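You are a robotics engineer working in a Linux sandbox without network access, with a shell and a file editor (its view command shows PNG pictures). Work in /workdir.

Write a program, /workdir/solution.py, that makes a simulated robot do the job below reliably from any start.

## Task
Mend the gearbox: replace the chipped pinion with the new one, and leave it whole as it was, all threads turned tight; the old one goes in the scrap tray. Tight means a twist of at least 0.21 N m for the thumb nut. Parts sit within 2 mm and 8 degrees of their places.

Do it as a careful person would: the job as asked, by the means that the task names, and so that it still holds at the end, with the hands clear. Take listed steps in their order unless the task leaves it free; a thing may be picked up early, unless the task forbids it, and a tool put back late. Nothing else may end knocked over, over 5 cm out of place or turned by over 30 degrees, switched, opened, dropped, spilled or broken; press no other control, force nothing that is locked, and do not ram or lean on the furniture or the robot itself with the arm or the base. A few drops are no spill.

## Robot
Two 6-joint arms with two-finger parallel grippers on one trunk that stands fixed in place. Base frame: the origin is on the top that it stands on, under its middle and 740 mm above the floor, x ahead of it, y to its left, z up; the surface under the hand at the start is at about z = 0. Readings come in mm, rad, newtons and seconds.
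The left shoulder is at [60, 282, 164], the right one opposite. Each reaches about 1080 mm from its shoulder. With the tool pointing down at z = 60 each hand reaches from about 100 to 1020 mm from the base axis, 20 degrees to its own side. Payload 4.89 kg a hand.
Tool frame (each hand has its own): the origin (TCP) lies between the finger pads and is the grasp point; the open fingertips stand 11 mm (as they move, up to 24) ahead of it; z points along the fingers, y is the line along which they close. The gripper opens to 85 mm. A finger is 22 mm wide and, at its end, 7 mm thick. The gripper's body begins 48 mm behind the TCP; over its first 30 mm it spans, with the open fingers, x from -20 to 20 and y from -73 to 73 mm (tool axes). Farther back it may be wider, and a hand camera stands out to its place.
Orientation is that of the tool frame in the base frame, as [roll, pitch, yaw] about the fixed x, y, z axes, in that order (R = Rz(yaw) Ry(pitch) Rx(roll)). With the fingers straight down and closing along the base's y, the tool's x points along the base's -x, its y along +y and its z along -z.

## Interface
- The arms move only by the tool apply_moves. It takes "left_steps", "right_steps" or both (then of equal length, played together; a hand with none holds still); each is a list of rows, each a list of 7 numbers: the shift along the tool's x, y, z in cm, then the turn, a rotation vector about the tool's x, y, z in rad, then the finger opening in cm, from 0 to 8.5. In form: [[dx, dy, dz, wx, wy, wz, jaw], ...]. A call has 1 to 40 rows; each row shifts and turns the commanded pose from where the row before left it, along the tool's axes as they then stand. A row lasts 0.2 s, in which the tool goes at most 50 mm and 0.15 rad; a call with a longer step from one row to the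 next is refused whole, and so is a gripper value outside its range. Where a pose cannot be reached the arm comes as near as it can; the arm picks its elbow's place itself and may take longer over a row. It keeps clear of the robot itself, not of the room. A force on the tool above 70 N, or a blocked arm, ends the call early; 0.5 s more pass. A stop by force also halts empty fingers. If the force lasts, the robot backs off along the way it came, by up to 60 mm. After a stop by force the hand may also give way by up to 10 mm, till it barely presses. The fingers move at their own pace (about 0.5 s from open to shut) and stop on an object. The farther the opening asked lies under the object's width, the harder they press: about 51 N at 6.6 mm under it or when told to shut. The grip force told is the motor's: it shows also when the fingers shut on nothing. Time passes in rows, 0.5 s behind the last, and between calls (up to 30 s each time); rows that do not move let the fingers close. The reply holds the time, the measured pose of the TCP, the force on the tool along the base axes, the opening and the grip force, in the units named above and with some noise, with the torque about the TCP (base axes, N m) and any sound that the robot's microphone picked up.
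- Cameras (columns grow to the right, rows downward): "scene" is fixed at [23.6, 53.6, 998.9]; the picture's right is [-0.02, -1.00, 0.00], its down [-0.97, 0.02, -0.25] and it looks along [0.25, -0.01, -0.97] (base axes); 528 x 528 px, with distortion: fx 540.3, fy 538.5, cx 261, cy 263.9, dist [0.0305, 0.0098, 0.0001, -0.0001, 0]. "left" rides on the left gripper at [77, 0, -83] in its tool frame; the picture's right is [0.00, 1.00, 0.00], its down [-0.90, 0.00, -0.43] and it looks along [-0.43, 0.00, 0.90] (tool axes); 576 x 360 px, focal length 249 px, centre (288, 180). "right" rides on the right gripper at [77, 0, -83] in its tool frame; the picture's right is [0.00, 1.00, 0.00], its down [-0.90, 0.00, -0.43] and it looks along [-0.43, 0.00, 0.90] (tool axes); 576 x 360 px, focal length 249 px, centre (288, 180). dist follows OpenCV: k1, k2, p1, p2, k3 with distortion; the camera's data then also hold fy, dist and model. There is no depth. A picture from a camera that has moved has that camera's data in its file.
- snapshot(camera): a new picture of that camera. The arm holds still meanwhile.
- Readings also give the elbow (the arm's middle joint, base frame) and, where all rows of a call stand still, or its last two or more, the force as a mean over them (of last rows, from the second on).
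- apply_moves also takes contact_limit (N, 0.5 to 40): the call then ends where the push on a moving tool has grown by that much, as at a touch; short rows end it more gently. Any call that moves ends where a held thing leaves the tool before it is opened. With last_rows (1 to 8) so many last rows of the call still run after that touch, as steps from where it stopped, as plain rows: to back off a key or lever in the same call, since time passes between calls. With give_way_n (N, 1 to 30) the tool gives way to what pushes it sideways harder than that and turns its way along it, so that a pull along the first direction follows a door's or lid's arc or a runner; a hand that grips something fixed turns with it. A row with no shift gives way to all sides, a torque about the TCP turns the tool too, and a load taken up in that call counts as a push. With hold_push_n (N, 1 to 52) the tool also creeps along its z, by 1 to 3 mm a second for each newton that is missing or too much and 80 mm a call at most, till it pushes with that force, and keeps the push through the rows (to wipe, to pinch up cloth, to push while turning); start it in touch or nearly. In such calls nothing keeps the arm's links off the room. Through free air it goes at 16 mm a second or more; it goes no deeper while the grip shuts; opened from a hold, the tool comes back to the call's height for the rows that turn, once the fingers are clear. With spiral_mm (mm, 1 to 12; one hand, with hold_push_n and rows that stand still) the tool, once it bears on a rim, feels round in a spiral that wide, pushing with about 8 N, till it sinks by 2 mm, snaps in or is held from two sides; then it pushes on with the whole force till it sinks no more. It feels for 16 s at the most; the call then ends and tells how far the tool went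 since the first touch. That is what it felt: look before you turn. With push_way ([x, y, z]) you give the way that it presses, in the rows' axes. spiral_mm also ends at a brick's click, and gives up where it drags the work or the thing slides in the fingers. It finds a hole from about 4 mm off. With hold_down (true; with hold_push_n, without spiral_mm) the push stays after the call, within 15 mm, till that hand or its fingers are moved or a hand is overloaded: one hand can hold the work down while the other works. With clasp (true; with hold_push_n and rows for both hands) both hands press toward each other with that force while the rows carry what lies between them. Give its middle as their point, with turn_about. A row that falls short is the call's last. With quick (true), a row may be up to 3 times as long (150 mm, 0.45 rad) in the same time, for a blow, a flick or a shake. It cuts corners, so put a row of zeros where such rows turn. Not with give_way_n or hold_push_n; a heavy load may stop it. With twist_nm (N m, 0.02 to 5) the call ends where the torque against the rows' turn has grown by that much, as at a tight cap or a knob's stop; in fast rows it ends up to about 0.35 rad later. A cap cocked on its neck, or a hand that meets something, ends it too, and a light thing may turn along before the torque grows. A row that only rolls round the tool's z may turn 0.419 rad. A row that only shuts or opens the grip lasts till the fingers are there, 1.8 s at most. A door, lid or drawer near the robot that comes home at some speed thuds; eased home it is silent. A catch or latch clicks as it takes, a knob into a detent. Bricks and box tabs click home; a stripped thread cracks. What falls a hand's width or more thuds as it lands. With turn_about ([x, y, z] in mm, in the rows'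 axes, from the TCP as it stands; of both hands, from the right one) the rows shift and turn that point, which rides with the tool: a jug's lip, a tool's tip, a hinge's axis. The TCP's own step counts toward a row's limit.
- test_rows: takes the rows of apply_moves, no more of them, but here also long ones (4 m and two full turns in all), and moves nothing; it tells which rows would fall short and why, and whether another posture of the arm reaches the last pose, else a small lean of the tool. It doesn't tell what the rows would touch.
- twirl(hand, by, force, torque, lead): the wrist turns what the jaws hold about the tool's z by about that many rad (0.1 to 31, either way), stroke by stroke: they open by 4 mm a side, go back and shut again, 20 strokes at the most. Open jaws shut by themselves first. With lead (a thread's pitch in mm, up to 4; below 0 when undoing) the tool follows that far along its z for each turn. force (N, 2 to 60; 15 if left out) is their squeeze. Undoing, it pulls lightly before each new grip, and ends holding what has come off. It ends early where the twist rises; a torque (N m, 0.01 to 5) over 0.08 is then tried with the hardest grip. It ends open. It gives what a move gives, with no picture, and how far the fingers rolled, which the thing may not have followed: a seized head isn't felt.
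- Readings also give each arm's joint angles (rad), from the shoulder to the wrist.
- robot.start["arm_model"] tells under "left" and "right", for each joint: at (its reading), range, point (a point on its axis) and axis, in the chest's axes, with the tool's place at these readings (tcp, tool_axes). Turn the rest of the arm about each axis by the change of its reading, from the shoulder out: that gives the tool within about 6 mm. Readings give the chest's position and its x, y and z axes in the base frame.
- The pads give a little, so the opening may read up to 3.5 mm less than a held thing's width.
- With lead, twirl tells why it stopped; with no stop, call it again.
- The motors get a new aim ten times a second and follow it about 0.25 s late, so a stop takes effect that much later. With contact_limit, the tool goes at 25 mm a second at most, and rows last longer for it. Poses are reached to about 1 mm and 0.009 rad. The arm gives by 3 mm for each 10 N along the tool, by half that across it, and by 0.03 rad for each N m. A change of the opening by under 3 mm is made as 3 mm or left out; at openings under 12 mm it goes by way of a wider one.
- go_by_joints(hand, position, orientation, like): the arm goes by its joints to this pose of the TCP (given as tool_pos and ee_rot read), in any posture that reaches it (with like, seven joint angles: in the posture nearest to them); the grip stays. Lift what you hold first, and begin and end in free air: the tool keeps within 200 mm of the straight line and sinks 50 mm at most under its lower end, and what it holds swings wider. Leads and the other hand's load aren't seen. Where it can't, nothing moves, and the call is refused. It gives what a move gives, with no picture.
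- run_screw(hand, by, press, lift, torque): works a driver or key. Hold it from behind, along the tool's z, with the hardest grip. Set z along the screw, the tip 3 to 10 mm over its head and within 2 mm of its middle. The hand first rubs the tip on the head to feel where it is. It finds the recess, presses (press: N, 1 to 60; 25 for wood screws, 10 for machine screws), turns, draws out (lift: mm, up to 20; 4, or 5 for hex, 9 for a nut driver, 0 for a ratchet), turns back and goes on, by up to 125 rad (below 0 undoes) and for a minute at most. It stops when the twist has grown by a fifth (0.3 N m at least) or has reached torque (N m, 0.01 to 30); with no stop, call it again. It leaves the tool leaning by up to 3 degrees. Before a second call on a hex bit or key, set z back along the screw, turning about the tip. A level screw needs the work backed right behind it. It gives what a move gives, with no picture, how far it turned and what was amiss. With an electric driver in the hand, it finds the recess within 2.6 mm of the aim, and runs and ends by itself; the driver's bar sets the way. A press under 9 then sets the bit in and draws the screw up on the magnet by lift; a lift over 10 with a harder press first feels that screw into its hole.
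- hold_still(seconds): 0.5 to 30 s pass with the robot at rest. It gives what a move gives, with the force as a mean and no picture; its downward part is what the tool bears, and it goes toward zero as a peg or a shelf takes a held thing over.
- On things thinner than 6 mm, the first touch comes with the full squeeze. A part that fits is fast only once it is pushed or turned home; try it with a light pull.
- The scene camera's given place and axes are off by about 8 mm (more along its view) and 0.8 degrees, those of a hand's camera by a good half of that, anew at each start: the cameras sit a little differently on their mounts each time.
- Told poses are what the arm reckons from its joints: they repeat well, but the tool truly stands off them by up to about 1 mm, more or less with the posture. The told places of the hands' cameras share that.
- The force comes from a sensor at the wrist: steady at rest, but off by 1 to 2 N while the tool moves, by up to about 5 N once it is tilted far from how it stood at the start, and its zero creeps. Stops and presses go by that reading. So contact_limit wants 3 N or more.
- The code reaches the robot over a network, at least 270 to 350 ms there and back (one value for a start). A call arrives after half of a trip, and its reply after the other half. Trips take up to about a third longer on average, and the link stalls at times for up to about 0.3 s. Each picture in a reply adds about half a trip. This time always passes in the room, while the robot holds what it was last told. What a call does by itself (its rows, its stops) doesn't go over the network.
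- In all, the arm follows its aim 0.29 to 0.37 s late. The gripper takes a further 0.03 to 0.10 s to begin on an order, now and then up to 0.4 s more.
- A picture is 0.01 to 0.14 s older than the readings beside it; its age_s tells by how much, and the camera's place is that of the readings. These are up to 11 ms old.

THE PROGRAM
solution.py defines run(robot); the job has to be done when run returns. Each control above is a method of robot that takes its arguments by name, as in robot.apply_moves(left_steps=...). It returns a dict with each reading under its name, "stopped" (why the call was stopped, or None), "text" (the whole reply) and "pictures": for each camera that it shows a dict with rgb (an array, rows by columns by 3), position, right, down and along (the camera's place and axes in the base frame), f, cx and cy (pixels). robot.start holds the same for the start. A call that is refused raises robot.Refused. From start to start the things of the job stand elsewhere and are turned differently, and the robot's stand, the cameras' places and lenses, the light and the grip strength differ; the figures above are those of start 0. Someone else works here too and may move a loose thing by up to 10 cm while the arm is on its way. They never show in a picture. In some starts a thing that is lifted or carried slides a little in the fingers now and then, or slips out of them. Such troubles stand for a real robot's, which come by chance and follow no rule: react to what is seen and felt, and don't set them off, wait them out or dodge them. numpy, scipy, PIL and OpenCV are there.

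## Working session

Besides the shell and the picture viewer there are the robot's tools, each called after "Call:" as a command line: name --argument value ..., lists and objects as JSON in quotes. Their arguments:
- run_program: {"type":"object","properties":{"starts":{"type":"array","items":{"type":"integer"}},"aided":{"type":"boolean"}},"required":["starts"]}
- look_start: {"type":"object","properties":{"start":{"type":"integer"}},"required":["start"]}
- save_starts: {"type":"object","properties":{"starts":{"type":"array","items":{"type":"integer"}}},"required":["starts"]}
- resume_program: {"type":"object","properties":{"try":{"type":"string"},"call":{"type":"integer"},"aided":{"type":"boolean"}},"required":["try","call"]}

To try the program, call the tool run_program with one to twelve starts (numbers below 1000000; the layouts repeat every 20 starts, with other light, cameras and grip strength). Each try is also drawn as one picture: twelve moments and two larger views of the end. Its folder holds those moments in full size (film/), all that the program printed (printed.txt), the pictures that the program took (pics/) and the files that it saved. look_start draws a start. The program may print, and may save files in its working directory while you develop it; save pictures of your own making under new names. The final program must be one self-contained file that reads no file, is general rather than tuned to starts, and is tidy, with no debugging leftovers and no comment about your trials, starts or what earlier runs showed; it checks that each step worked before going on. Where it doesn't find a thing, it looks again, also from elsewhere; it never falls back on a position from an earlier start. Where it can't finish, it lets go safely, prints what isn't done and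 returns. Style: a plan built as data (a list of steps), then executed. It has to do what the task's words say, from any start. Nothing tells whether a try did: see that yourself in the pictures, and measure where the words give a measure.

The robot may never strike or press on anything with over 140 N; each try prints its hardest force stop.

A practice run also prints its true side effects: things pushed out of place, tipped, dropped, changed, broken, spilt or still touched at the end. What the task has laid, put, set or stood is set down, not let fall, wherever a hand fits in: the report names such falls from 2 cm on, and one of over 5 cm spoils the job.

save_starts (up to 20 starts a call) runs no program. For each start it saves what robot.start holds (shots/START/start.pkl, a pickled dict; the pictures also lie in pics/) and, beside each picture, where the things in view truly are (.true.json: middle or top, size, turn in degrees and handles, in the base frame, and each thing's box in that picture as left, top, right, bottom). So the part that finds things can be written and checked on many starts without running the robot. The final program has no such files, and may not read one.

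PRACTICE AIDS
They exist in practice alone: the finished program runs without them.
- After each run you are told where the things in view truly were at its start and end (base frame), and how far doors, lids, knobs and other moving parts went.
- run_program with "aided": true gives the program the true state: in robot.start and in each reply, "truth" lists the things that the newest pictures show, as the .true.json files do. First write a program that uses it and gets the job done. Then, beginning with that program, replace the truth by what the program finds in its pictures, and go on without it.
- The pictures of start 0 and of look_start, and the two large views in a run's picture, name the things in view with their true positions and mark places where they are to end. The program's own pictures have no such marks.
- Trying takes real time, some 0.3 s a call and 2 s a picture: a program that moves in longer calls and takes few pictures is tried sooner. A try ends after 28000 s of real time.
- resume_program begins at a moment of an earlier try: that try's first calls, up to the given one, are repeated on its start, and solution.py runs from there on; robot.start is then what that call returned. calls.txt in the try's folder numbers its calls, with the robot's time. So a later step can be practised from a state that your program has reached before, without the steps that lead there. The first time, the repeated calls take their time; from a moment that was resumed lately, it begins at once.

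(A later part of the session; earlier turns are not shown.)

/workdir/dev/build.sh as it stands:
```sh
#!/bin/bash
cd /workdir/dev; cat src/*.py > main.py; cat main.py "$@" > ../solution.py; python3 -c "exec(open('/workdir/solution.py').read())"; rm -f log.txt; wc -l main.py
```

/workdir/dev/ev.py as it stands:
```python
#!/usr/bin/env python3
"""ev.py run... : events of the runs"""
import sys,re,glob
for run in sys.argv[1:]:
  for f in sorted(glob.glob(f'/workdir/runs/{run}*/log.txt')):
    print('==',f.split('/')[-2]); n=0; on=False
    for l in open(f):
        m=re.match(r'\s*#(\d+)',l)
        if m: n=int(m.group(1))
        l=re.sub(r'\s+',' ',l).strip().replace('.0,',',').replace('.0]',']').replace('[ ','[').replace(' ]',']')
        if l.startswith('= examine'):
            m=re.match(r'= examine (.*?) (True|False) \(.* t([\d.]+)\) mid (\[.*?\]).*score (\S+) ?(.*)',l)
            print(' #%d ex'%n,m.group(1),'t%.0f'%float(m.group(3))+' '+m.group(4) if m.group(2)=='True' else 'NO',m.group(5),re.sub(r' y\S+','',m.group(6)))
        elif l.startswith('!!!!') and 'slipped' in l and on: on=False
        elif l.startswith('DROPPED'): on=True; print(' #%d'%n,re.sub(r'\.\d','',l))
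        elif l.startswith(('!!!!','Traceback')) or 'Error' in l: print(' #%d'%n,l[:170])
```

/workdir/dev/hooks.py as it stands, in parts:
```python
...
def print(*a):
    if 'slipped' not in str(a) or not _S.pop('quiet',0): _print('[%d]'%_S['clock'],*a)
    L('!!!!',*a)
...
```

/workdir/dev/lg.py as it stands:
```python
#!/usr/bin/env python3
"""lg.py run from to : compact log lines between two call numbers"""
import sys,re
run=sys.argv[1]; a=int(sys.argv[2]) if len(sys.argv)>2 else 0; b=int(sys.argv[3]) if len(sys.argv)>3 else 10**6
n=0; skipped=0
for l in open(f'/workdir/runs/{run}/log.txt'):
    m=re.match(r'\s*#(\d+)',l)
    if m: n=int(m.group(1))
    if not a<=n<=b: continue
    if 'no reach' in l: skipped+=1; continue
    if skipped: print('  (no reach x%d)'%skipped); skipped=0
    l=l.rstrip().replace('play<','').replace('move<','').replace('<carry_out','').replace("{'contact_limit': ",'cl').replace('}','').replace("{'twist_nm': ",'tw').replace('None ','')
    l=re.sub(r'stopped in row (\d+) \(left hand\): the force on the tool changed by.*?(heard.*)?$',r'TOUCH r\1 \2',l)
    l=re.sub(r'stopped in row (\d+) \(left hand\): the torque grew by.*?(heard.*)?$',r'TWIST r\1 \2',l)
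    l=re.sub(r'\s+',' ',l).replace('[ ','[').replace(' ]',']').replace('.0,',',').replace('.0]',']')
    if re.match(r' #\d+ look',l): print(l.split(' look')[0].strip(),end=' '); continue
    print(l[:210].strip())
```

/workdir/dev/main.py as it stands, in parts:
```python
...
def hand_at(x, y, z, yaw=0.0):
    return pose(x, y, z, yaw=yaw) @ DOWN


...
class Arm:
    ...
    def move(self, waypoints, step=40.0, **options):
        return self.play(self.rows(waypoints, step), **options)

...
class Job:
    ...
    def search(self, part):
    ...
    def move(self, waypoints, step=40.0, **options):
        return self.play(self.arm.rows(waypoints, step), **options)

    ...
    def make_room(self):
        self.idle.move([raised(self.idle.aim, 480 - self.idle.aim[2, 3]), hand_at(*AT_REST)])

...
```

Call:
run_program --starts '[0,1,2,3,4,5,6,7,8,9]' --aided true

```text
start 0: the program ran to its end; ended at 1226 s after 506 calls; force stops 0; side effects: none; picture: runs/026_start0/film.png
truly, at the start (base frame, mm): ring gear middle [300.0, 120.0, 25.0], turned -90.0 degrees; sun gear middle [300.0, 120.0, 49.0], turned -90.0 degrees; pinion middle [313.0, -100.0, 14.0], turned 110.0 degrees; pinion middle [338.0, 120.0, 30.0], turned 10.0 degrees; pinion middle [281.0, 152.0, 30.0], turned 130.0 degrees; pin spider middle [309.0, 120.0, 54.0], turned -90.0 degrees; bearing bridge middle [300.0, 120.0, 71.0], turned -90.0 degrees; thumb nut middle [300.0, 215.0, 87.0], turned -90.0 degrees; thumb nut middle [300.0, 25.0, 87.0], turned -90.0 degrees; drive knob middle [300.0, 120.0, 94.0], turned -90.0 degrees; chipped pinion middle [281.0, 88.0, 30.0], turned -110.0 degrees; scrap tray top [177.0, -96.0, 4.0], turned -125.0 degrees; gearbox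 leaflet middle [585.0, 116.0, 133.0], turned -77.0 degrees; shim carton middle [710.0, 450.0, 22.0], turned -96.0 degrees; circlip carton middle [710.0, -210.0, 30.0], turned -86.0 degrees; seal carton middle [710.0, 565.0, 26.0], turned -91.0 degrees
truly, at the end (base frame, mm): ring gear middle [300.0, 120.0, 25.0], turned -90.0 degrees; sun gear middle [300.0, 120.0, 49.0], turned -90.0 degrees; pinion middle [282.0, 87.0, 30.0], turned 169.0 degrees; pinion middle [338.0, 120.0, 30.0], turned 10.0 degrees; pinion middle [281.0, 152.0, 30.0], turned 130.0 degrees; pin spider middle [296.0, 112.0, 54.0], turned 150.0 degrees; bearing bridge middle [301.0, 120.0, 71.0], turned -90.0 degrees; thumb nut middle [300.0, 215.0, 87.0], turned 52.0 degrees; thumb nut middle [300.0, 25.0, 87.0], turned 122.0 degrees; drive knob middle [300.0, 120.0, 94.0], turned 159.0 degrees; chipped pinion middle [178.0, -95.0, 18.0], turned -170.0 degrees; scrap tray top [177.0, -96.0, 4.0], turned -125.0 degrees; gearbox leaflet middle [585.0, 116.0, 133.0], turned -77.0 degrees; scrap tray middle [177.0, -96.0, 15.0], turned -125.0 degrees
[388] Could not undo the left nut: the left nut has slipped out of the fingers.
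[774] Could not put the spider back: the spider has slipped out of the fingers.
[907] Could not put the spider back: the spider has slipped out of the fingers.
[1225] The gearbox is mended.

start 1: the program ran to its end; ended at 894 s after 343 calls; force stops 0; side effects: none; picture: runs/026_start1/film.png
truly, at the start (base frame, mm): ring gear middle [200.0, 120.0, 25.0], turned -90.0 degrees; sun gear middle [200.0, 120.0, 49.0], turned -90.0 degrees; pinion middle [172.0, -82.0, 14.0], turned 166.0 degrees; pinion middle [238.0, 120.0, 30.0], turned 10.0 degrees; pinion middle [181.0, 152.0, 30.0], turned 130.0 degrees; pin spider middle [209.0, 120.0, 54.0], turned -90.0 degrees; bearing bridge middle [200.0, 120.0, 71.0], turned -90.0 degrees; thumb nut middle [200.0, 215.0, 87.0], turned -90.0 degrees; thumb nut middle [200.0, 25.0, 87.0], turned -90.0 degrees; drive knob middle [200.0, 120.0, 94.0], turned -90.0 degrees; chipped pinion middle [181.0, 88.0, 30.0], turned -110.0 degrees; scrap tray top [157.0, -209.0, 4.0], turned -125.0 degrees; shim carton middle [610.0, 450.0, 22.0], turned -96.0 degrees; seal carton middle [610.0, 565.0, 26.0], turned -91.0 degrees; bearing carton middle [610.0, 680.0, 30.0], turned -86.0 degrees; gearbox leaflet middle [471.0, 142.0, 133.0], turned -92.0 degrees
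truly, at the end (base frame, mm): ring gear middle [200.0, 120.0, 25.0], turned -90.0 degrees; sun gear middle [200.0, 120.0, 49.0], turned -90.0 degrees; pinion middle [181.0, 87.0, 30.0], turned -150.0 degrees; pinion middle [237.0, 120.0, 30.0], turned 10.0 degrees; pinion middle [181.0, 152.0, 30.0], turned 130.0 degrees; pin spider middle [195.0, 128.0, 54.0], turned 30.0 degrees; bearing bridge middle [200.0, 120.0, 71.0], turned 90.0 degrees; thumb nut middle [200.0, 215.0, 87.0], turned 115.0 degrees; thumb nut middle [200.0, 25.0, 87.0], turned 82.0 degrees; drive knob middle [200.0, 120.0, 94.0], turned -90.0 degrees; chipped pinion middle [157.0, -209.0, 18.0], turned -169.0 degrees; scrap tray top [157.0, -209.0, 4.0], turned -125.0 degrees; gearbox leaflet middle [475.0, 141.0, 133.0], turned -92.0 degrees; scrap tray middle [157.0, -209.0, 15.0], turned -125.0 degrees
[893] The gearbox is mended.

start 2: the program ran to its end; ended at 958 s after 390 calls; force stops 0; side effects: none; picture: runs/026_start2/film.png
truly, at the start (base frame, mm): ring gear middle [250.0, 70.0, 25.0], turned -90.0 degrees; sun gear middle [250.0, 70.0, 49.0], turned -90.0 degrees; pinion middle [378.0, 73.0, 14.0], turned -92.0 degrees; pinion middle [288.0, 70.0, 30.0], turned 10.0 degrees; pinion middle [231.0, 102.0, 30.0], turned 130.0 degrees; pin spider middle [259.0, 70.0, 54.0], turned -90.0 degrees; bearing bridge middle [250.0, 70.0, 71.0], turned -90.0 degrees; thumb nut middle [250.0, 165.0, 87.0], turned -90.0 degrees; thumb nut middle [250.0, -25.0, 87.0], turned -90.0 degrees; drive knob middle [250.0, 70.0, 94.0], turned -90.0 degrees; chipped pinion middle [231.0, 37.0, 30.0], turned -110.0 degrees; scrap tray top [164.0, -222.0, 4.0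], turned -69.0 degrees; circlip carton middle [660.0, -260.0, 30.0], turned -86.0 degrees; shim carton middle [660.0, 400.0, 22.0], turned -96.0 degrees; grease carton middle [660.0, -375.0, 26.0], turned -91.0 degrees; gearbox leaflet middle [523.0, 53.0, 133.0], turned -88.0 degrees
truly, at the end (base frame, mm): ring gear middle [250.0, 70.0, 25.0], turned -90.0 degrees; sun gear middle [250.0, 70.0, 49.0], turned -90.0 degrees; pinion middle [231.0, 38.0, 30.0], turned -29.0 degrees; pinion middle [288.0, 70.0, 30.0], turned 10.0 degrees; pinion middle [231.0, 102.0, 30.0], turned 130.0 degrees; pin spider middle [245.0, 62.0, 54.0], turned 150.0 degrees; bearing bridge middle [250.0, 69.0, 71.0], turned -90.0 degrees; thumb nut middle [250.0, 165.0, 87.0], turned 77.0 degrees; thumb nut middle [250.0, -25.0, 87.0], turned -44.0 degrees; drive knob middle [250.0, 70.0, 94.0], turned -90.0 degrees; chipped pinion middle [164.0, -223.0, 18.0], turned -179.0 degrees; scrap tray top [164.0, -223.0, 4.0], turned -69.0 degrees; gearbox leaflet middle [523.0, 53.0, 133.0], turned -88.0 degrees; scrap tray middle [164.0, -223.0, 15.0], turned -69.0 degrees
[217] Could not undo the right nut: the right nut has slipped out of the fingers.
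[323] Could not undo the right nut: the hand does not reach there.
[466] Could not put the chipped pinion in the scrap tray: the hand does not reach there.
[613] Could not put the bridge back: the fingers have not got the bridge.
[958] The gearbox is mended.

start 3: the program ran to its end; ended at 1424 s after 568 calls; force stops 0; side effects: none; picture: runs/026_start3/film.png
truly, at the start (base frame, mm): ring gear middle [300.0, 120.0, 25.0], turned -90.0 degrees; sun gear middle [300.0, 120.0, 49.0], turned -90.0 degrees; pinion middle [206.0, -92.0, 14.0], turned 23.0 degrees; pinion middle [338.0, 120.0, 30.0], turned 10.0 degrees; pinion middle [281.0, 152.0, 30.0], turned 130.0 degrees; pin spider middle [309.0, 120.0, 54.0], turned -90.0 degrees; bearing bridge middle [300.0, 120.0, 71.0], turned -90.0 degrees; thumb nut middle [300.0, 215.0, 87.0], turned -90.0 degrees; thumb nut middle [300.0, 25.0, 87.0], turned -90.0 degrees; drive knob middle [300.0, 120.0, 94.0], turned -90.0 degrees; chipped pinion middle [281.0, 87.0, 30.0], turned -110.0 degrees; scrap tray top [336.0, -195.0, 4.0], turned -39.0 degrees; gearbox leaflet middle [552.0, 24.0, 133.0], turned -93.0 degrees; circlip carton middle [710.0, -210.0, 30.0], turned -86.0 degrees; scrap tray middle [336.0, -195.0, 15.0], turned -39.0 degrees; grease carton middle [710.0, -325.0, 26.0], turned -91.0 degrees
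truly, at the end (base frame, mm): ring gear middle [300.0, 120.0, 25.0], turned -90.0 degrees; sun gear middle [300.0, 120.0, 49.0], turned -90.0 degrees; pinion middle [281.0, 87.0, 30.0], turned 130.0 degrees; pinion middle [337.0, 120.0, 30.0], turned 10.0 degrees; pinion middle [281.0, 152.0, 30.0], turned 130.0 degrees; pin spider middle [296.0, 128.0, 54.0], turned 30.0 degrees; bearing bridge middle [301.0, 120.0, 71.0], turned -90.0 degrees; thumb nut middle [300.0, 215.0, 87.0], turned -23.0 degrees; thumb nut middle [300.0, 25.0, 87.0], turned 78.0 degrees; drive knob middle [300.0, 120.0, 94.0], turned -89.0 degrees; chipped pinion middle [336.0, -195.0, 18.0], turned -174.0 degrees; scrap tray top [336.0, -195.0, 4.0], turned -39.0 degrees; gearbox leaflet middle [552.0, 24.0, 133.0], turned -93.0 degrees; scrap tray middle [336.0, -195.0, 15.0], turned -39.0 degrees
[710] Could not screw the right nut on: the right nut has fallen into the gearbox.
[738] Could not screw the right nut on: the right nut has fallen into the gearbox.
[765] Could not screw the right nut on: the right nut has fallen into the gearbox.
[1050] Could not fetch the right nut out of the gearbox: the hand does not reach there.
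[1423] The gearbox is mended.

start 4: the program ran to its end; ended at 1140 s after 479 calls; force stops 0; side effects: none; picture: runs/026_start4/film.png
truly, at the start (base frame, mm): ring gear middle [300.0, 120.0, 25.0], turned -90.0 degrees; sun gear middle [300.0, 120.0, 49.0], turned -90.0 degrees; pinion middle [225.0, -59.0, 14.0], turned 123.0 degrees; pinion middle [338.0, 120.0, 30.0], turned 10.0 degrees; pinion middle [281.0, 152.0, 30.0], turned 130.0 degrees; pin spider middle [309.0, 120.0, 54.0], turned -90.0 degrees; bearing bridge middle [300.0, 120.0, 71.0], turned -90.0 degrees; thumb nut middle [300.0, 215.0, 87.0], turned -90.0 degrees; thumb nut middle [300.0, 25.0, 87.0], turned -90.0 degrees; drive knob middle [300.0, 120.0, 94.0], turned -90.0 degrees; chipped pinion middle [281.0, 88.0, 30.0], turned -110.0 degrees; scrap tray top [271.0, -173.0, 4.0], turned 86.0 degrees; gearbox leaflet middle [611.0, 109.0, 133.0], turned -103.0 degrees; circlip carton middle [710.0, -210.0, 30.0], turned -86.0 degrees; shim carton middle [710.0, 450.0, 22.0], turned -96.0 degrees; grease carton middle [710.0, -325.0, 26.0], turned -91.0 degrees
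truly, at the end (base frame, mm): ring gear middle [300.0, 120.0, 25.0], turned -90.0 degrees; sun gear middle [300.0, 120.0, 49.0], turned -89.0 degrees; pinion middle [281.0, 88.0, 30.0], turned 169.0 degrees; pinion middle [337.0, 120.0, 30.0], turned 10.0 degrees; pinion middle [281.0, 153.0, 30.0], turned 130.0 degrees; pin spider middle [309.0, 120.0, 54.0], turned -90.0 degrees; bearing bridge middle [300.0, 119.0, 71.0], turned -90.0 degrees; thumb nut middle [300.0, 215.0, 87.0], turned -149.0 degrees; thumb nut middle [300.0, 25.0, 87.0], turned 115.0 degrees; drive knob middle [300.0, 120.0, 94.0], turned -179.0 degrees; chipped pinion middle [272.0, -173.0, 18.0], turned -164.0 degrees; scrap tray top [271.0, -173.0, 4.0], turned 86.0 degrees; gearbox leaflet middle [611.0, 109.0, 133.0], turned -103.0 degrees; scrap tray middle [271.0, -173.0, 15.0], turned 86.0 degrees
[1140] The gearbox is mended.

start 5: the program ran to its end; ended at 718 s after 286 calls; force stops 0; side effects: none; picture: runs/026_start5/film.png
truly, at the start (base frame, mm): ring gear middle [300.0, 120.0, 25.0], turned -90.0 degrees; sun gear middle [300.0, 120.0, 49.0], turned -90.0 degrees; pinion middle [338.0, 120.0, 30.0], turned 10.0 degrees; pinion middle [281.0, 152.0, 30.0], turned 130.0 degrees; pin spider middle [309.0, 120.0, 54.0], turned -90.0 degrees; bearing bridge middle [300.0, 120.0, 71.0], turned -90.0 degrees; thumb nut middle [300.0, 215.0, 87.0], turned -90.0 degrees; thumb nut middle [300.0, 25.0, 87.0], turned -90.0 degrees; drive knob middle [300.0, 120.0, 94.0], turned -90.0 degrees; chipped pinion middle [281.0, 88.0, 30.0], turned -110.0 degrees; gearbox leaflet middle [566.0, 124.0, 133.0], turned -87.0 degrees; circlip carton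 middle [710.0, -210.0, 30.0], turned -86.0 degrees
truly, at the end (base frame, mm): ring gear middle [300.0, 120.0, 25.0], turned -90.0 degrees; sun gear middle [300.0, 120.0, 49.0], turned -90.0 degrees; pinion middle [281.0, 87.0, 30.0], turned -90.0 degrees; pinion middle [338.0, 120.0, 30.0], turned 10.0 degrees; pinion middle [281.0, 152.0, 30.0], turned 130.0 degrees; pin spider middle [310.0, 120.0, 54.0], turned -90.0 degrees; bearing bridge middle [300.0, 120.0, 71.0], turned -90.0 degrees; thumb nut middle [300.0, 215.0, 87.0], turned 73.0 degrees; thumb nut middle [300.0, 25.0, 86.0], turned 115.0 degrees; drive knob middle [300.0, 120.0, 94.0], turned -90.0 degrees; chipped pinion middle [210.0, -213.0, 18.0], turned -170.0 degrees; scrap tray top [211.0, -215.0, 4.0], turned -86.0 degrees; gearbox leaflet middle [566.0, 124.0, 133.0], turned -87.0 degrees; scrap tray middle [211.0, -215.0, 15.0], turned -86.0 degrees
[717] The gearbox is mended.

start 6: the program ran to its end; ended at 1221 s after 590 calls; force stops 0; side effects: none; picture: runs/026_start6/film.png
truly, at the start (base frame, mm): ring gear middle [300.0, 120.0, 25.0], turned -90.0 degrees; sun gear middle [300.0, 120.0, 49.0], turned -90.0 degrees; pinion middle [213.0, -76.0, 14.0], turned -125.0 degrees; pinion middle [338.0, 120.0, 30.0], turned 10.0 degrees; pinion middle [281.0, 152.0, 30.0], turned 130.0 degrees; pin spider middle [309.0, 120.0, 54.0], turned -90.0 degrees; bearing bridge middle [300.0, 120.0, 71.0], turned -90.0 degrees; thumb nut middle [300.0, 215.0, 87.0], turned -90.0 degrees; thumb nut middle [300.0, 25.0, 87.0], turned -90.0 degrees; drive knob middle [300.0, 120.0, 94.0], turned -90.0 degrees; chipped pinion middle [281.0, 87.0, 30.0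], turned -110.0 degrees; scrap tray top [323.0, -125.0, 4.0], turned -97.0 degrees; gearbox leaflet middle [531.0, 79.0, 133.0], turned -90.0 degrees; shim carton middle [710.0, 450.0, 22.0], turned -96.0 degrees; circlip carton middle [710.0, -210.0, 30.0], turned -86.0 degrees; seal carton middle [710.0, 565.0, 26.0], turned -91.0 degrees
truly, at the end (base frame, mm): ring gear middle [300.0, 120.0, 25.0], turned -90.0 degrees; sun gear middle [300.0, 120.0, 49.0], turned -91.0 degrees; pinion middle [281.0, 88.0, 30.0], turned -49.0 degrees; pinion middle [338.0, 120.0, 30.0], turned 10.0 degrees; pinion middle [281.0, 152.0, 30.0], turned 130.0 degrees; pin spider middle [295.0, 112.0, 54.0], turned 150.0 degrees; bearing bridge middle [299.0, 120.0, 71.0], turned -90.0 degrees; thumb nut middle [300.0, 215.0, 87.0], turned 126.0 degrees; thumb nut middle [300.0, 25.0, 87.0], turned 97.0 degrees; drive knob middle [300.0, 120.0, 94.0], turned -90.0 degrees; chipped pinion middle [322.0, -125.0, 18.0], turned -165.0 degrees; scrap tray top [323.0, -125.0, 4.0], turned -97.0 degrees; gearbox leaflet middle [531.0, 79.0, 133.0], turned -90.0 degrees; scrap tray middle [323.0, -125.0, 15.0], turned -97.0 degrees
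[1221] The gearbox is mended.

start 7: the program ran to its end; ended at 849 s after 328 calls; force stops 0; side effects: none; picture: runs/026_start7/film.png
truly, at the start (base frame, mm): ring gear middle [300.0, 120.0, 25.0], turned -90.0 degrees; pinion middle [137.0, -100.0, 14.0], turned -140.0 degrees; pinion middle [338.0, 120.0, 30.0], turned 10.0 degrees; pinion middle [281.0, 152.0, 30.0], turned 130.0 degrees; pin spider middle [309.0, 120.0, 54.0], turned -90.0 degrees; bearing bridge middle [300.0, 120.0, 71.0], turned -90.0 degrees; thumb nut middle [300.0, 215.0, 87.0], turned -90.0 degrees; thumb nut middle [300.0, 25.0, 87.0], turned -90.0 degrees; drive knob middle [300.0, 120.0, 94.0], turned -90.0 degrees; chipped pinion middle [281.0, 88.0, 30.0], turned -110.0 degrees; scrap tray top [356.0, -158.0, 4.0], turned -67.0 degrees; gearbox leaflet middle [606.0, 159.0, 133.0], turned -103.0 degrees; circlip carton middle [710.0, -210.0, 30.0], turned -86.0 degrees; scrap tray middle [356.0, -158.0, 15.0], turned -67.0 degrees; grease carton middle [710.0, -325.0, 26.0], turned -91.0 degrees; shim carton middle [710.0, 450.0, 22.0], turned -96.0 degrees
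truly, at the end (base frame, mm): ring gear middle [300.0, 120.0, 25.0], turned -90.0 degrees; sun gear middle [300.0, 120.0, 49.0], turned -91.0 degrees; pinion middle [281.0, 87.0, 30.0], turned 171.0 degrees; pinion middle [338.0, 120.0, 30.0], turned 10.0 degrees; pinion middle [281.0, 152.0, 30.0], turned 130.0 degrees; pin spider middle [295.0, 112.0, 54.0], turned 150.0 degrees; bearing bridge middle [300.0, 120.0, 71.0], turned -90.0 degrees; thumb nut middle [300.0, 215.0, 87.0], turned 128.0 degrees; thumb nut middle [300.0, 25.0, 87.0], turned 63.0 degrees; drive knob middle [300.0, 120.0, 94.0], turned -91.0 degrees; chipped pinion middle [355.0, -158.0, 18.0], turned 168.0 degrees; scrap tray top [356.0, -158.0, 4.0], turned -67.0 degrees; gearbox leaflet middle [606.0, 159.0, 133.0], turned -103.0 degrees; scrap tray middle [356.0, -158.0, 15.0], turned -67.0 degrees
[849] The gearbox is mended.

start 8: the program ran to its end; ended at 838 s after 321 calls; force stops 0; side effects: none; picture: runs/026_start8/film.png
truly, at the start (base frame, mm): ring gear middle [250.0, 70.0, 25.0], turned -90.0 degrees; sun gear middle [250.0, 70.0, 49.0], turned -90.0 degrees; pinion middle [145.0, -109.0, 14.0], turned 61.0 degrees; pinion middle [288.0, 70.0, 30.0], turned 10.0 degrees; pinion middle [231.0, 102.0, 30.0], turned 130.0 degrees; pin spider middle [259.0, 70.0, 54.0], turned -90.0 degrees; bearing bridge middle [250.0, 70.0, 71.0], turned -90.0 degrees; thumb nut middle [250.0, 165.0, 87.0], turned -90.0 degrees; thumb nut middle [250.0, -25.0, 87.0], turned -90.0 degrees; drive knob middle [250.0, 70.0, 94.0], turned -90.0 degrees; chipped pinion middle [231.0, 37.0, 30.0], turned -110.0 degrees; scrap tray top [260.0, -220.0, 4.0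], turned -175.0 degrees; gearbox leaflet middle [484.0, 33.0, 133.0], turned -83.0 degrees; circlip carton middle [660.0, -260.0, 30.0], turned -86.0 degrees; shim carton middle [660.0, 400.0, 22.0], turned -96.0 degrees; grease carton middle [660.0, -375.0, 26.0], turned -91.0 degrees
truly, at the end (base frame, mm): ring gear middle [250.0, 70.0, 25.0], turned -90.0 degrees; sun gear middle [250.0, 70.0, 49.0], turned -90.0 degrees; pinion middle [231.0, 37.0, 30.0], turned 111.0 degrees; pinion middle [288.0, 70.0, 30.0], turned 10.0 degrees; pinion middle [231.0, 102.0, 30.0], turned 130.0 degrees; pin spider middle [260.0, 70.0, 54.0], turned -90.0 degrees; bearing bridge middle [251.0, 70.0, 71.0], turned -90.0 degrees; thumb nut middle [250.0, 165.0, 87.0], turned 126.0 degrees; thumb nut middle [250.0, -25.0, 87.0], turned 115.0 degrees; drive knob middle [250.0, 70.0, 94.0], turned -179.0 degrees; chipped pinion middle [261.0, -220.0, 18.0], turned -171.0 degrees; scrap tray top [260.0, -221.0, 4.0], turned -175.0 degrees; gearbox leaflet middle [484.0, 33.0, 133.0], turned -83.0 degrees; scrap tray middle [260.0, -221.0, 15.0], turned -175.0 degrees
[837] The gearbox is mended.

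start 9: the program ran to its end; ended at 1012 s after 409 calls; force stops 0; side effects: none; picture: runs/026_start9/film.png
truly, at the start (base frame, mm): ring gear middle [300.0, 120.0, 25.0], turned -90.0 degrees; sun gear middle [300.0, 120.0, 49.0], turned -90.0 degrees; pinion middle [353.0, -112.0, 14.0], turned 63.0 degrees; pinion middle [338.0, 120.0, 30.0], turned 10.0 degrees; pinion middle [281.0, 152.0, 30.0], turned 130.0 degrees; pin spider middle [309.0, 120.0, 54.0], turned -90.0 degrees; bearing bridge middle [300.0, 120.0, 71.0], turned -90.0 degrees; thumb nut middle [300.0, 215.0, 87.0], turned -90.0 degrees; thumb nut middle [300.0, 25.0, 87.0], turned -90.0 degrees; drive knob middle [300.0, 120.0, 94.0], turned -90.0 degrees; chipped pinion middle [281.0, 88.0, 30.0], turned -110.0 degrees; gearbox leaflet middle [531.0, 25.0, 133.0], turned -94.0 degrees; shim carton middle [710.0, 450.0, 22.0], turned -96.0 degrees; circlip carton middle [710.0, -210.0, 30.0], turned -86.0 degrees; seal carton middle [710.0, 565.0, 26.0], turned -91.0 degrees; grease carton middle [710.0, -325.0, 26.0], turned -91.0 degrees
truly, at the end (base frame, mm): ring gear middle [300.0, 120.0, 25.0], turned -90.0 degrees; sun gear middle [300.0, 120.0, 49.0], turned -91.0 degrees; pinion middle [281.0, 87.0, 30.0], turned 131.0 degrees; pinion middle [338.0, 120.0, 30.0], turned 10.0 degrees; pinion middle [281.0, 152.0, 30.0], turned 130.0 degrees; pin spider middle [310.0, 120.0, 54.0], turned -90.0 degrees; bearing bridge middle [300.0, 119.0, 71.0], turned -90.0 degrees; thumb nut middle [300.0, 215.0, 87.0], turned -152.0 degrees; thumb nut middle [300.0, 25.0, 87.0], turned -165.0 degrees; drive knob middle [300.0, 120.0, 94.0], turned -114.0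 degrees; chipped pinion middle [211.0, -197.0, 18.0], turned -170.0 degrees; scrap tray top [212.0, -197.0, 4.0], turned -86.0 degrees; gearbox leaflet middle [531.0, 25.0, 133.0], turned -94.0 degrees; scrap tray middle [212.0, -197.0, 15.0], turned -86.0 degrees
[1011] The gearbox is mended.
```

```bash
cd /workdir/dev; ls ../runs | tail -3; tail -2 ../solution.py; ./ev.py 026 | cut -c1-150
```

```text
026_start7
026_start8
026_start9
Job.move=_move
P_DROP,SEED=0.3,7
== 026_start0
 #25 DROPPED knob (372 -2 103 y-0 t25)
 #36 ex knob NO 0.28 
 #48 ex knob t178 [289.1 -54.8 14.4] 0.94 
 #73 ex knob t90 [412.6 -88.7 20.6] 0.9 TRUE [412, -89, 21] t90
 #91 ex knob t0 [383.7 -184.5 14.] 0.98 TRUE [384, -185, 14] t0
 #119 DROPPED left nut (400 419 141 y134 t34)
 #130 ex left nut t180 [420.9 402.2 10.2] 0.93 TRUE [421, 402, 11] t180
 #155 ex left nut t88 [398.7 416.7 15.9] 0.81 TRUE [398, 417, 15] t90
 #161 !!!! Could not undo the left nut: the left nut has slipped out of the fingers.
 #172 ex left nut NO 0.0 TRUE [329, 280, 15] t90
 #184 ex left nut t89 [328.8 280.3 15.3] 0.87 TRUE [329, 280, 15] t90
 #205 ex left nut t88 [370. 315.1 15.] 0.93 TRUE [370, 315, 15] t90
 #223 ex left nut t0 [491. 450.6 10.5] 0.94 TRUE [491, 451, 11] t0
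 #277 DROPPED spider (328 284 142 y-0 t7)
 #288 ex spider t0 [366.8 291.8 10.] 1.0 TRUE [376, 291, 10] t0
 #336 !!!! Could not put the spider back: the spider has slipped out of the fingers.
 #347 ex spider t180 [321. 722.9 11.4] 0.92 
 #366 ex spider t0 [569. 680.8 10.] 0.98 TRUE [570, 690, 10] t0
 #384 ex spider t0 [519.5 585.2 10.] 0.97 TRUE [521, 594, 10] t0
 #391 !!!! Could not put the spider back: the spider has slipped out of the fingers.
 #402 ex spider t0 [491.6 526.8 10.] 0.98 TRUE [496, 535, 10] t0
 #506 !!!! The gearbox is mended.
== 026_start1
 #62 DROPPED right nut (239 -47 107 y98 t21)
 #73 ex right nut t47 [236.7 -64.2 12.9] 0.98 TRUE [237, -64, 13] t46
 #91 ex right nut t0 [309.9 -179.9 10.5] 0.99 TRUE [310, -180, 11] t0
 #127 DROPPED spider (273 209 129 y-0 t22)
 #138 ex spider t0 [274.5 232.4 26.8] 0.99 TRUE [284, 231, 26] t0
 #156 ex spider t0 [474.8 479.2 10.] 0.98 TRUE [484, 477, 10] t0
 #220 DROPPED bridge (318 267 172 y-42 t8)
 #231 ex bridge t0 [303.3 265.9 5.] 0.96 TRUE [303, 266, 5] t0
 #249 ex bridge t0 [385.5 420.6 5.] 0.97 TRUE [385, 420, 5] t0
 #343 !!!! The gearbox is mended.
== 026_start2
 #60 !!!! Could not undo the right nut: the right nut has slipped out of the fingers.
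 #71 ex right nut t178 [173. -107.1 10.5] 0.85 TRUE [174, -107, 11] t180
 #119 ex right nut t90 [353.6 -194.7 15.6] 0.94 TRUE [355, -195, 15] t90
 #128 !!!! Could not undo the right nut: the hand does not reach there.
 #144 ex right nut t0 [489.1 418.9 10.5] 0.94 TRUE [490, 419, 11] t0
 #191 !!!! Could not put the chipped pinion in the scrap tray: the hand does not reach there.
 #247 DROPPED bridge (247 68 152 y-90 t6)
 #259 ex bridge t0 [247. 70.6 80.6] 0.79 TRUE [250, 70, 71] t0
 #262 !!!! Could not put the bridge back: the fingers have not got the bridge.
 #274 ex bridge t0 [248.1 70.5 71.7] 0.85 TRUE [249, 70, 71] t0
 #293 DROPPED left nut (339 300 87 y123 t34)
 #305 ex left nut t0 [322.8 323.6 10.5] 0.94 TRUE [324, 324, 11] t0
 #390 !!!! The gearbox is mended.
== 026_start3
 #88 DROPPED spider (310 178 143 y-0 t22)
 #99 ex spider t14 [313.1 193.6 43.6] 0.91 TRUE [318, 201, 41] t14
 #117 ex spider t0 [370.6 539.9 10.] 1.0 TRUE [375, 547, 10] t0
 #157 DROPPED new pinion (236 3 96 y44 t22)
 #168 ex new pinion t0 [262.4 20.6 30.1] 0.84 TRUE [262, 20, 30] t0
 #186 ex new pinion t0 [220.9 -119.7 14.] 0.87 TRUE [220, -120, 14] t0
 #261 DROPPED right nut (300 25 139 y108 t11)
 #272 ex right nut NO 0.06 TRUE [254, 120, 34] t136
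 #284 ex right nut t139 [254.6 120.8 33.9] 0.81 TRUE [254, 120, 34] t136
 #284 !!!! Could not screw the right nut on: the right nut has fallen into the gearbox.
 #295 ex right nut t139 [254.7 120.7 33.6] 0.83 TRUE [254, 120, 34] t136
 #295 !!!! Could not screw the right nut on: the right nut has fallen into the gearbox.
 #306 ex right nut t139 [254.7 120.6 34.1] 0.84 TRUE [254, 120, 34] t136
 #306 !!!! Could not screw the right nut on: the right nut has fallen into the gearbox.
 #358 ex right nut t139 [254.6 120.7 33.7] 0.87 TRUE [254, 120, 34] t136
 #392 ex right nut t180 [145.3 104.7 10.7] 0.96 TRUE [144, 104, 11] t180
 #415 ex right nut t90 [385.5 -74.2 15.4] 0.92 TRUE [385, -75, 15] t90
 #426 !!!! Could not fetch the right nut out of the gearbox: the hand does not reach there.
 #449 ex right nut t0 [130.8 -149.2 10.5] 0.98 TRUE [130, -149, 11] t0
 #568 !!!! The gearbox is mended.
== 026_start4
 #25 DROPPED knob (321 172 150 y-0 t12)
 #36 ex knob t141 [369.2 171.2 39.5] 0.85 TRUE [369, 171, 40] t141
 #62 ex knob t90 [452.8 295. 19.8] 0.83 TRUE [453, 295, 20] t90
 #80 ex knob t0 [461.2 391.3 14.] 0.97 TRUE [461, 391, 14] t0
 #108 DROPPED left nut (320 268 139 y134 t31)
 #119 ex left nut t178 [267.8 317.9 10.6] 0.94 
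 #153 ex left nut t91 [399.6 466.1 14.5] 0.95 TRUE [399, 466, 15] t90
 #171 ex left nut t0 [401.1 555.1 10.5] 0.99 TRUE [401, 555, 11] t0
 #226 DROPPED spider (325 615 90 y0 t0)
 #237 ex spider t180 [374. 683.4 10.4] 0.87 TRUE [378, 674, 10] t180
 #255 ex spider t0 [345.1 644. 10.] 0.99 TRUE [336, 647, 10] t0
 #395 DROPPED knob (377 256 77 y-30 t4)
 #406 ex knob NO 0.19 
 #418 ex knob t179 [376.2 397.8 13.6] 0.95 
 #443 ex knob t88 [385.5 359.1 20.] 0.88 TRUE [385, 360, 20] t90
 #461 ex knob t0 [579.8 420.9 14.] 0.97 TRUE [580, 421, 14] t0
 #479 !!!! The gearbox is mended.
== 026_start5
 #62 DROPPED right nut (332 -139 85 y108 t0)
 #73 ex right nut t0 [332.5 -136.5 10.5] 0.98 TRUE [332, -137, 11] t0
 #94 DROPPED bridge (387 393 108 y-11 t2)
 #105 ex bridge t0 [386.9 393.7 5.] 0.97 TRUE [387, 394, 5] t0
 #157 DROPPED new pinion (247 3 115 y22 t0)
 #168 ex new pinion t0 [254.9 -34. 14.] 0.83 TRUE [255, -34, 14] t0
 #286 !!!! The gearbox is mended.
== 026_start6
 #43 DROPPED left nut (490 419 280 y134 t38)
 #54 ex left nut NO 0.0 TRUE [654, 481, 15] t90
 #66 ex left nut t90 [653.3 480.9 16.1] 0.85 TRUE [654, 481, 15] t90
 #137 ex left nut t90 [513.7 546.2 15.6] 0.95 TRUE [514, 546, 15] t90
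 #155 ex left nut t0 [458.9 492.4 10.5] 0.95 TRUE [460, 493, 11] t0
 #210 DROPPED spider (314 260 139 y0 t20)
 #221 ex spider t0 [411.1 283.1 10.] 0.97 TRUE [414, 274, 10] t0
 #258 DROPPED new pinion (275 74 151 y63 t15)
 #269 ex new pinion NO 0.27 TRUE [281, 152, 30] t0
 #281 ex new pinion t0 [162. 9.7 14.] 0.79 TRUE [163, 10, 14] t0
 #358 DROPPED right nut (335 230 144 y148 t47)
 #369 ex right nut t179 [377. 170.5 27.] 0.87 TRUE [378, 170, 27] t180
 #427 ex right nut t179 [205.4 -105.1 11.2] 0.9 TRUE [206, -105, 11] t180
 #516 ex right nut t89 [143.3 -134.4 15.8] 0.91 TRUE [144, -134, 15] t90
 #540 ex right nut t0 [201.6 -194.9 10.5] 0.98 TRUE [202, -195, 11] t0
 #590 !!!! The gearbox is mended.
== 026_start7
 #101 DROPPED chipped pinion (330 -76 100 y21 t16)
 #115 ex chipped pinion t122 [316.2 -42.7 16.7] 0.86 TRUE [317, -42, 16] t121
 #134 ex chipped pinion t0 [226.6 -159.4 14.] 0.8 TRUE [227, -159, 14] t0
 #168 ex new pinion t0 [130.7 -134.8 14.] 0.88 TRUE [131, -135, 14] t0
 #177 DROPPED new pinion (178 -65 100 y86 t11)
 #188 ex new pinion t0 [184.7 -66.8 14.] 0.89 TRUE [185, -67, 14] t0
 #208 DROPPED spider (522 504 90 y-0 t49)
 #219 ex spider t0 [598. 496.9 10.] 0.95 TRUE [607, 494, 10] t0
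 #328 !!!! The gearbox is mended.
== 026_start8
 #213 DROPPED knob (373 335 77 y-0 t9)
 #224 ex knob NO 0.4 TRUE [282, 332, 14] t180
 #236 ex knob t179 [282.6 331.6 14.2] 0.89 TRUE [282, 332, 14] t180
 #284 ex knob t90 [491.8 574.4 21.] 0.83 TRUE [491, 575, 21] t90
 #303 ex knob t0 [444.6 646.1 14.] 0.95 TRUE [444, 646, 14] t0
 #321 !!!! The gearbox is mended.
== 026_start9
 #25 DROPPED knob (339 225 146 y-0 t13)
 #36 ex knob t178 [357.5 207.6 30.4] 0.89 TRUE [358, 208, 30] t180
 #59 ex knob t90 [373.4 344.6 21.2] 0.88 TRUE [374, 345, 21] t90
 #77 ex knob t0 [398.8 435.7 14.] 0.94 TRUE [399, 436, 14] t0
 #215 DROPPED left nut (378 285 88 y134 t27)
 #226 ex left nut NO 0.06 TRUE [656, 572, 15] t90
 #238 ex left nut NO 0.0 TRUE [656, 572, 15] t90
 #258 ex left nut t91 [655.4 571. 14.6] 0.78 TRUE [656, 572, 15] t90
 #287 ex left nut t88 [564.8 615.9 15.8] 0.94 TRUE [565, 616, 15] t90
 #307 ex left nut t0 [473.4 615.3 10.5] 0.95 TRUE [474, 615, 11] t0
 #348 DROPPED right nut (272 -55 101 y105 t37)
 #359 ex right nut t0 [220.6 -114.6 10.5] 0.95 TRUE [221, -114, 11] t0
 #409 !!!! The gearbox is mended.
```

```bash
cd /workdir/dev; ./lg.py 026_start2 120 131 | cut -c1-420; echo ....; ./lg.py 026_start2 184 200 | cut -c1-420; echo ....; ./lg.py 026_start3 420 430 | cut -c1-420
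```

```text
#121 t310 _move n26 (354.3 -174.3 59.8 y-105.2 t30.1) F [-0.9 1.1 -2.7] T0.03 w37.2 g0
#122 t313 _move n10 cl5 (354.6 -183.2 29.2 y-105.3 t30.5) F [-1.3 1.4 -2.3] T0.04 w37.2 g0
#123 t315 seize<g n1 (354.7 -183.2 29.2 y-105.3 t30.5) F [-1.4 1.5 -2.1] T0.03 w29.6 g48
= seize right nut (351.2 -204.9 15.5 y9.2 t89.5) mid [353.6 -194.7 15.6] grasp (12.2 -0.4 -22.8 y120.3 t60.0) score TRUE [355, -195, 15] y167.0 t90
  (no reach x1)
#126 t321 _move n20 (386.4 -302.6 60.7 y-171.1 t59.9) F [-2.8 -5.6 3.4] T0.71 w29.6 g49
#127 = track_held right nut (399.5 -299.0 38.7 y-53.7 t5.2) mid [399.8 -299.9 49.2] grasp (12.3 -1.5 -22.7 y114.4 t60.7) score 0.72 TRUE [401, -300, 49] y124.0 t1
#128 t323 set_down<park n16 cl3 (386.6 -302.7 60.8 y-166.8 t60.5) F [-2.9 -5.3 3.1] T0.68 w29.6 g49 left hand out of reach, approached as far as the arm can: row 3 (row 3: the arm would meet the other arm; sho
!!!! Could not undo the right nut: the hand does not reach there.
  (no reach x1)
#131 t333 _move n40 (461.7 282.7 274.9 y72.3 t60.2) F [-3.6 1.5 -3.5] T0.37 w29.6 g49
....
#184 STEP put the chipped pinion in the scrap tray t451
#185 t456 _move n15 (230.6 37.8 72.0 y60.1 t0.4) F [0.1 0.4 -0.4] T0.02 w35.0 g0
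#186 t458 _move n6 cl5 (230.5 37.7 55.6 y60.1 t0.4) F [0.2 0.6 -0.4] T0.01 w35.0 g0
#187 t459 seize<g n1 (230.8 37.6 55.3 y60.1 t0.4) F [1.1 -0.1 -0.1] T0.01 w21.7 g49
= seize chipped pinion (230.2 37.7 16.0 y-9.9 t0.0) mid [230.2 37.7 30.] grasp (-0.5 0.6 -39.3 y-70.1 t0.4) score TRUE [231, 37, 30] y-110.0 t0
#188 = pick chipped pinion (230.2 37.7 16.0 y-9.9 t0.0) mid [230.2 37.7 30.] grasp (-0.5 0.6 -39.3 y-70.1 t0.4) score [0.19] TRUE [231, 38, 30] y-109.0 t0
#190 t462 _move n4 (230.0 37.7 106.3 y60.1 t0.4) F [0.5 0.2 -1.5] T0.01 w21.7 g49
#191 t466 _move n16 (163.2 -218.0 90.6 y1.4 t0.7) F [0.3 0.7 -1.2] T-0.01 w21.7 g49 left hand out of reach, approached as far as the arm can: row 15 (row 15: the arm would meet the other arm; short by 4.0 mm a
!!!! Could not put the chipped pinion in the scrap tray: the hand does not reach there.
#193 t469 _move n6 (220.8 -105.6 77.6 y-0.0 t0.0) F [0. 0.5 -1.1] T-0.01 w21.7 g49
#194 = track_held chipped pinion (220.3 -105.1 37.2 y-68.2 t0.3) mid [220.4 -105.1 51.2] grasp (-0.5 0.5 -40.4 y-68.2 t0.3) score 0.62 TRUE [221, -106, 52] y-169.0 t0
#195 t474 set_down<park n15 cl3 (219.9 -105.9 39.3 y-1.8 t0.3) F [0.3 0.3 -0.2] T0.01 w21.7 g49 TOUCH r14
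#196 t476 release<set_down n5 (220.0 -105.9 71.6 y-1.8 t0.3) F [0.3 0.2 -0.8] T-0.02 w34.6 g0
#198 t478 _move n2 (219.2 -104.7 71.4 y5.1 t0.1) F [0.4 0.1 -0.7] T-0.02 w34.6 g0
#199 = locate chipped pinion True (218.8 -105.8 0.2 y-70.8 t0.0) mid [218.8 -105.8 14.2] score 0.83 TRUE [220, -106, 14] y-171.0 t0
#200 t481 _move n9 cl5 (219.0 -106.3 39.8 y5.0 t0.0) F [0.3 0.1 -0.6] T0.01 w34.6 g0
....
  (no reach x3)
#424 t1049 _move n34 (242.9 -58.2 60.0 y-119.2 t60.1) F [0.2 0.7 -0.1] T0.02 w29.2 g40
#425 = track_held right nut (250.6 -44.6 37.6 y135.3 t0.5) mid [250.7 -44.6 48.1] grasp (11.6 0.0 -24.7 y-105.6 t60.5) score 0.76 TRUE [250, -45, 49] y133.0 t0
#426 t1051 set_down<park n15 cl3 (243.0 -58.1 54.5 y-119.2 t60.0) F [0.3 0.9 0.3] T0.04 w29.2 g40 left hand out of reach, approached as far as the arm can: row 3 (row 3: the arm would meet the other arm; short
!!!! Could not fetch the right nut out of the gearbox: the hand does not reach there.
```

```bash
cd /workdir/dev; cat t8.py; python3 t8.py 026_start1 'gearbox leaflet' | cut -c1-200 | head -30
```

```text
import pickle,glob,sys
run,name=sys.argv[1:3]; last=None
for f in sorted(glob.glob(f'/workdir/runs/{run}/v*.pkl')):
    d=pickle.load(open(f,'rb')); t=[(x.get('centre'),x['yaw'],x.get('tilt')) for x in d['truth'] or [] if x['name']==name and 'centre' in x]
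    if t and t!=last: print(f[-7:-4],d['step'],t); last=t
003 find the gearbox [([471.0, 142.0, 133.0], -92.0, 0)]
225 put the bridge back [([475.0, 141.0, 133.0], -92.0, 0)]
```

```bash
cd /workdir/dev; cat > x5.py <<'E'

def run(robot):
    job=Job(robot); job.make_room(); a=job.arm
    a.move([hand_at(300,100,330)]); a.move([hand_at(300,-20,300)])
    def edge(z,yaw,x):
        ys=np.arange(-100,-400,-10.)
        W=[hand_at(x,-80,z,yaw)]; first=a.rows(W,step=400.,turn=90.)
        rows=a.rows(W+[hand_at(x,y,z,yaw) for y in ys],step=400.,turn=90.)
        t=robot.test_rows(left_steps=rows)['text']
        m=re.search(r'rows? (\d+)',t[t.find('fall short'):]) if 'fall short' in t else None
        return (int(ys[max(0,int(m.group(1))-1-len(first))]) if m else 0),t
    for rest in [(330,-160,680),(270,-140,700),(220,-110,720),(260,-40,760)]:
        job.idle.move([hand_at(*rest)],step=15.)
        r=robot.hold_still(seconds=0.5)
        print(rest,'tool',r['right_tool_pos'],'elbow',r['right_elbow'],'j',r['right_joint angles'],job.idle.text[-200:] if 'out of reach' in job.idle.text else '')
        for z,yaw in [(45,0),(95,0),(150,0),(95,-90),(95,90),(280,0)]:
            out=[edge(z,yaw,x) for x in (100,160,220,280,360)]
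            print('  z',z,'yaw',yaw,[o[0] for o in out])
        print(out[1][1][:300])
E
./build.sh x5.py
```

```text
1532 main.py
```

Call:
run_program --starts '[2]' --aided true

```text
start 2: the program ran to its end; ended at 69 s after 131 calls; force stops 0; side effects: none; picture: runs/027_start2/film.png
truly, at the start (base frame, mm): ring gear middle [250.0, 70.0, 25.0], turned -90.0 degrees; sun gear middle [250.0, 70.0, 49.0], turned -90.0 degrees; pinion middle [378.0, 73.0, 14.0], turned -92.0 degrees; pinion middle [288.0, 70.0, 30.0], turned 10.0 degrees; pinion middle [231.0, 102.0, 30.0], turned 130.0 degrees; pin spider middle [259.0, 70.0, 54.0], turned -90.0 degrees; bearing bridge middle [250.0, 70.0, 71.0], turned -90.0 degrees; thumb nut middle [250.0, 165.0, 87.0], turned -90.0 degrees; thumb nut middle [250.0, -25.0, 87.0], turned -90.0 degrees; drive knob middle [250.0, 70.0, 94.0], turned -90.0 degrees; chipped pinion middle [231.0, 37.0, 30.0], turned -110.0 degrees; scrap tray top [164.0, -222.0, 4.0], turned -69.0 degrees; circlip carton middle [660.0, -260.0, 30.0], turned -86.0 degrees; shim carton middle [660.0, 400.0, 22.0], turned -96.0 degrees; grease carton middle [660.0, -375.0, 26.0], turned -91.0 degrees; gearbox leaflet middle [523.0, 53.0, 133.0], turned -88.0 degrees
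truly, at the end (base frame, mm): ring gear middle [250.0, 70.0, 25.0], turned -90.0 degrees; sun gear middle [250.0, 70.0, 49.0], turned -90.0 degrees; pinion middle [288.0, 70.0, 30.0], turned 10.0 degrees; pinion middle [231.0, 102.0, 30.0], turned 130.0 degrees; pin spider middle [259.0, 70.0, 54.0], turned -90.0 degrees; bearing bridge middle [250.0, 70.0, 71.0], turned -90.0 degrees; thumb nut middle [250.0, 165.0, 87.0], turned -90.0 degrees; thumb nut middle [250.0, -25.0, 87.0], turned -90.0 degrees; drive knob middle [250.0, 70.0, 94.0], turned -90.0 degrees; chipped pinion middle [231.0, 37.0, 30.0], turned -110.0 degrees; scrap tray top [164.0, -222.0, 4.0], turned -69.0 degrees; gearbox leaflet middle [523.0, 53.0, 133.0], turned -88.0 degrees; scrap tray middle [164.0, -222.0, 15.0], turned -69.0 degrees
 by 8.0 mm and 0.0 rad; no clear posture reaches the last pose from here; it does with the tool turned by [-0.192, 0.192, 0.0] rad about the base axes)
(270, -140, 700) tool [270.4, -139.6, 699.1] elbow [108.8, -382.9, 585.1] j [0.534, 0.145, 0.0, 0.283, 0.428, 1.571, 0.536] 
  z 45 yaw 0 [-220, -260, -360, 0, 0]
  z 95 yaw 0 [-210, -250, -370, 0, 0]
  z 150 yaw 0 [-210, -340, 0, 0, 0]
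  z 95 yaw -90 [-220, -330, 0, 0, 0]
  z 95 yaw 90 [-220, -330, 0, 0, 0]
  z 280 yaw 0 [-160, -240, 0, 0, -380]
left hand would fall short: row 16, 17, 18, 19, 20, 21, 22, 23, 24, 25, 26, 27, 28, 29, 30, 31 (row 16: the arm would meet the other arm; short by 6.0 mm and 0.0 rad; no clear posture reaches the last pose from here; it does with the tool turned by [-0.192, 0.192, 0.0] rad about the base axes)
(220, -110, 720) tool [246.6, -126.0, 708.2] elbow [143.9, -352.9, 575.0] j [0.611, 0.255, 0.0, 0.042, 0.297, 1.571, 0.611] ulder); short by 8.0 mm and 0.0 rad)
right joints allow a turn about the tool's z of: [2.443, -3.665]
chest position: [0.1, -0.1, 164.0]
chest axes: [[1.0, 0.0, 0.0], [0.0, 1.0, 0.0], [0.0, 0.0, 1.0]]
  z 45 yaw 0 [-220, -290, -360, 0, 0]
  z 95 yaw 0 [-210, -270, -370, 0, 0]
  z 150 yaw 0 [-210, -340, 0, 0, 0]
  z 95 yaw -90 [-230, -330, 0, 0, 0]
  z 95 yaw 90 [-230, -330, 0, 0, 0]
  z 280 yaw 0 [-130, -180, -300, 0, -380]
left hand would fall short: row 10, 11, 12, 13, 14, 15, 16, 17, 18, 19, 20, 21, 22, 23, 24, 25, 26, 27, 28, 29, 30, 31 (row 10: the arm would meet the other arm; short by 8.0 mm and 0.0 rad; no clear posture reaches the last pose from here; it does with the tool turned by [-0.367, 0.367, 0.0] rad ab
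(260, -40, 760) tool [246.5, -124.9, 708.1] elbow [145.0, -352.0, 574.9] j [0.613, 0.26, 0.0, 0.033, 0.293, 1.571, 0.614] lder); short by 13.0 mm and 0.0 rad)
right joints allow a turn about the tool's z of: [2.443, -3.665]
chest position: [0.1, -0.1, 164.0]
chest axes: [[1.0, 0.0, 0.0], [0.0, 1.0, 0.0], [0.0, 0.0, 1.0]]
  z 45 yaw 0 [-220, -290, -360, 0, 0]
  z 95 yaw 0 [-210, -270, -370, 0, 0]
  z 150 yaw 0 [-210, -340, 0, 0, 0]
  z 95 yaw -90 [-230, -330, 0, 0, 0]
  z 95 yaw 90 [-230, -330, 0, 0, 0]
  z 280 yaw 0 [-130, -180, -300, 0, -380]
left hand would fall short: row 10, 11, 12, 13, 14, 15, 16, 17, 18, 19, 20, 21, 22, 23, 24, 25, 26, 27, 28, 29, 30, 31 (row 10: the arm would meet the other arm; short by 8.0 mm and 0.0 rad; no clear posture reaches the last pose from here; it does with the tool turned by [-0.367, 0.367, 0.0] rad ab
```

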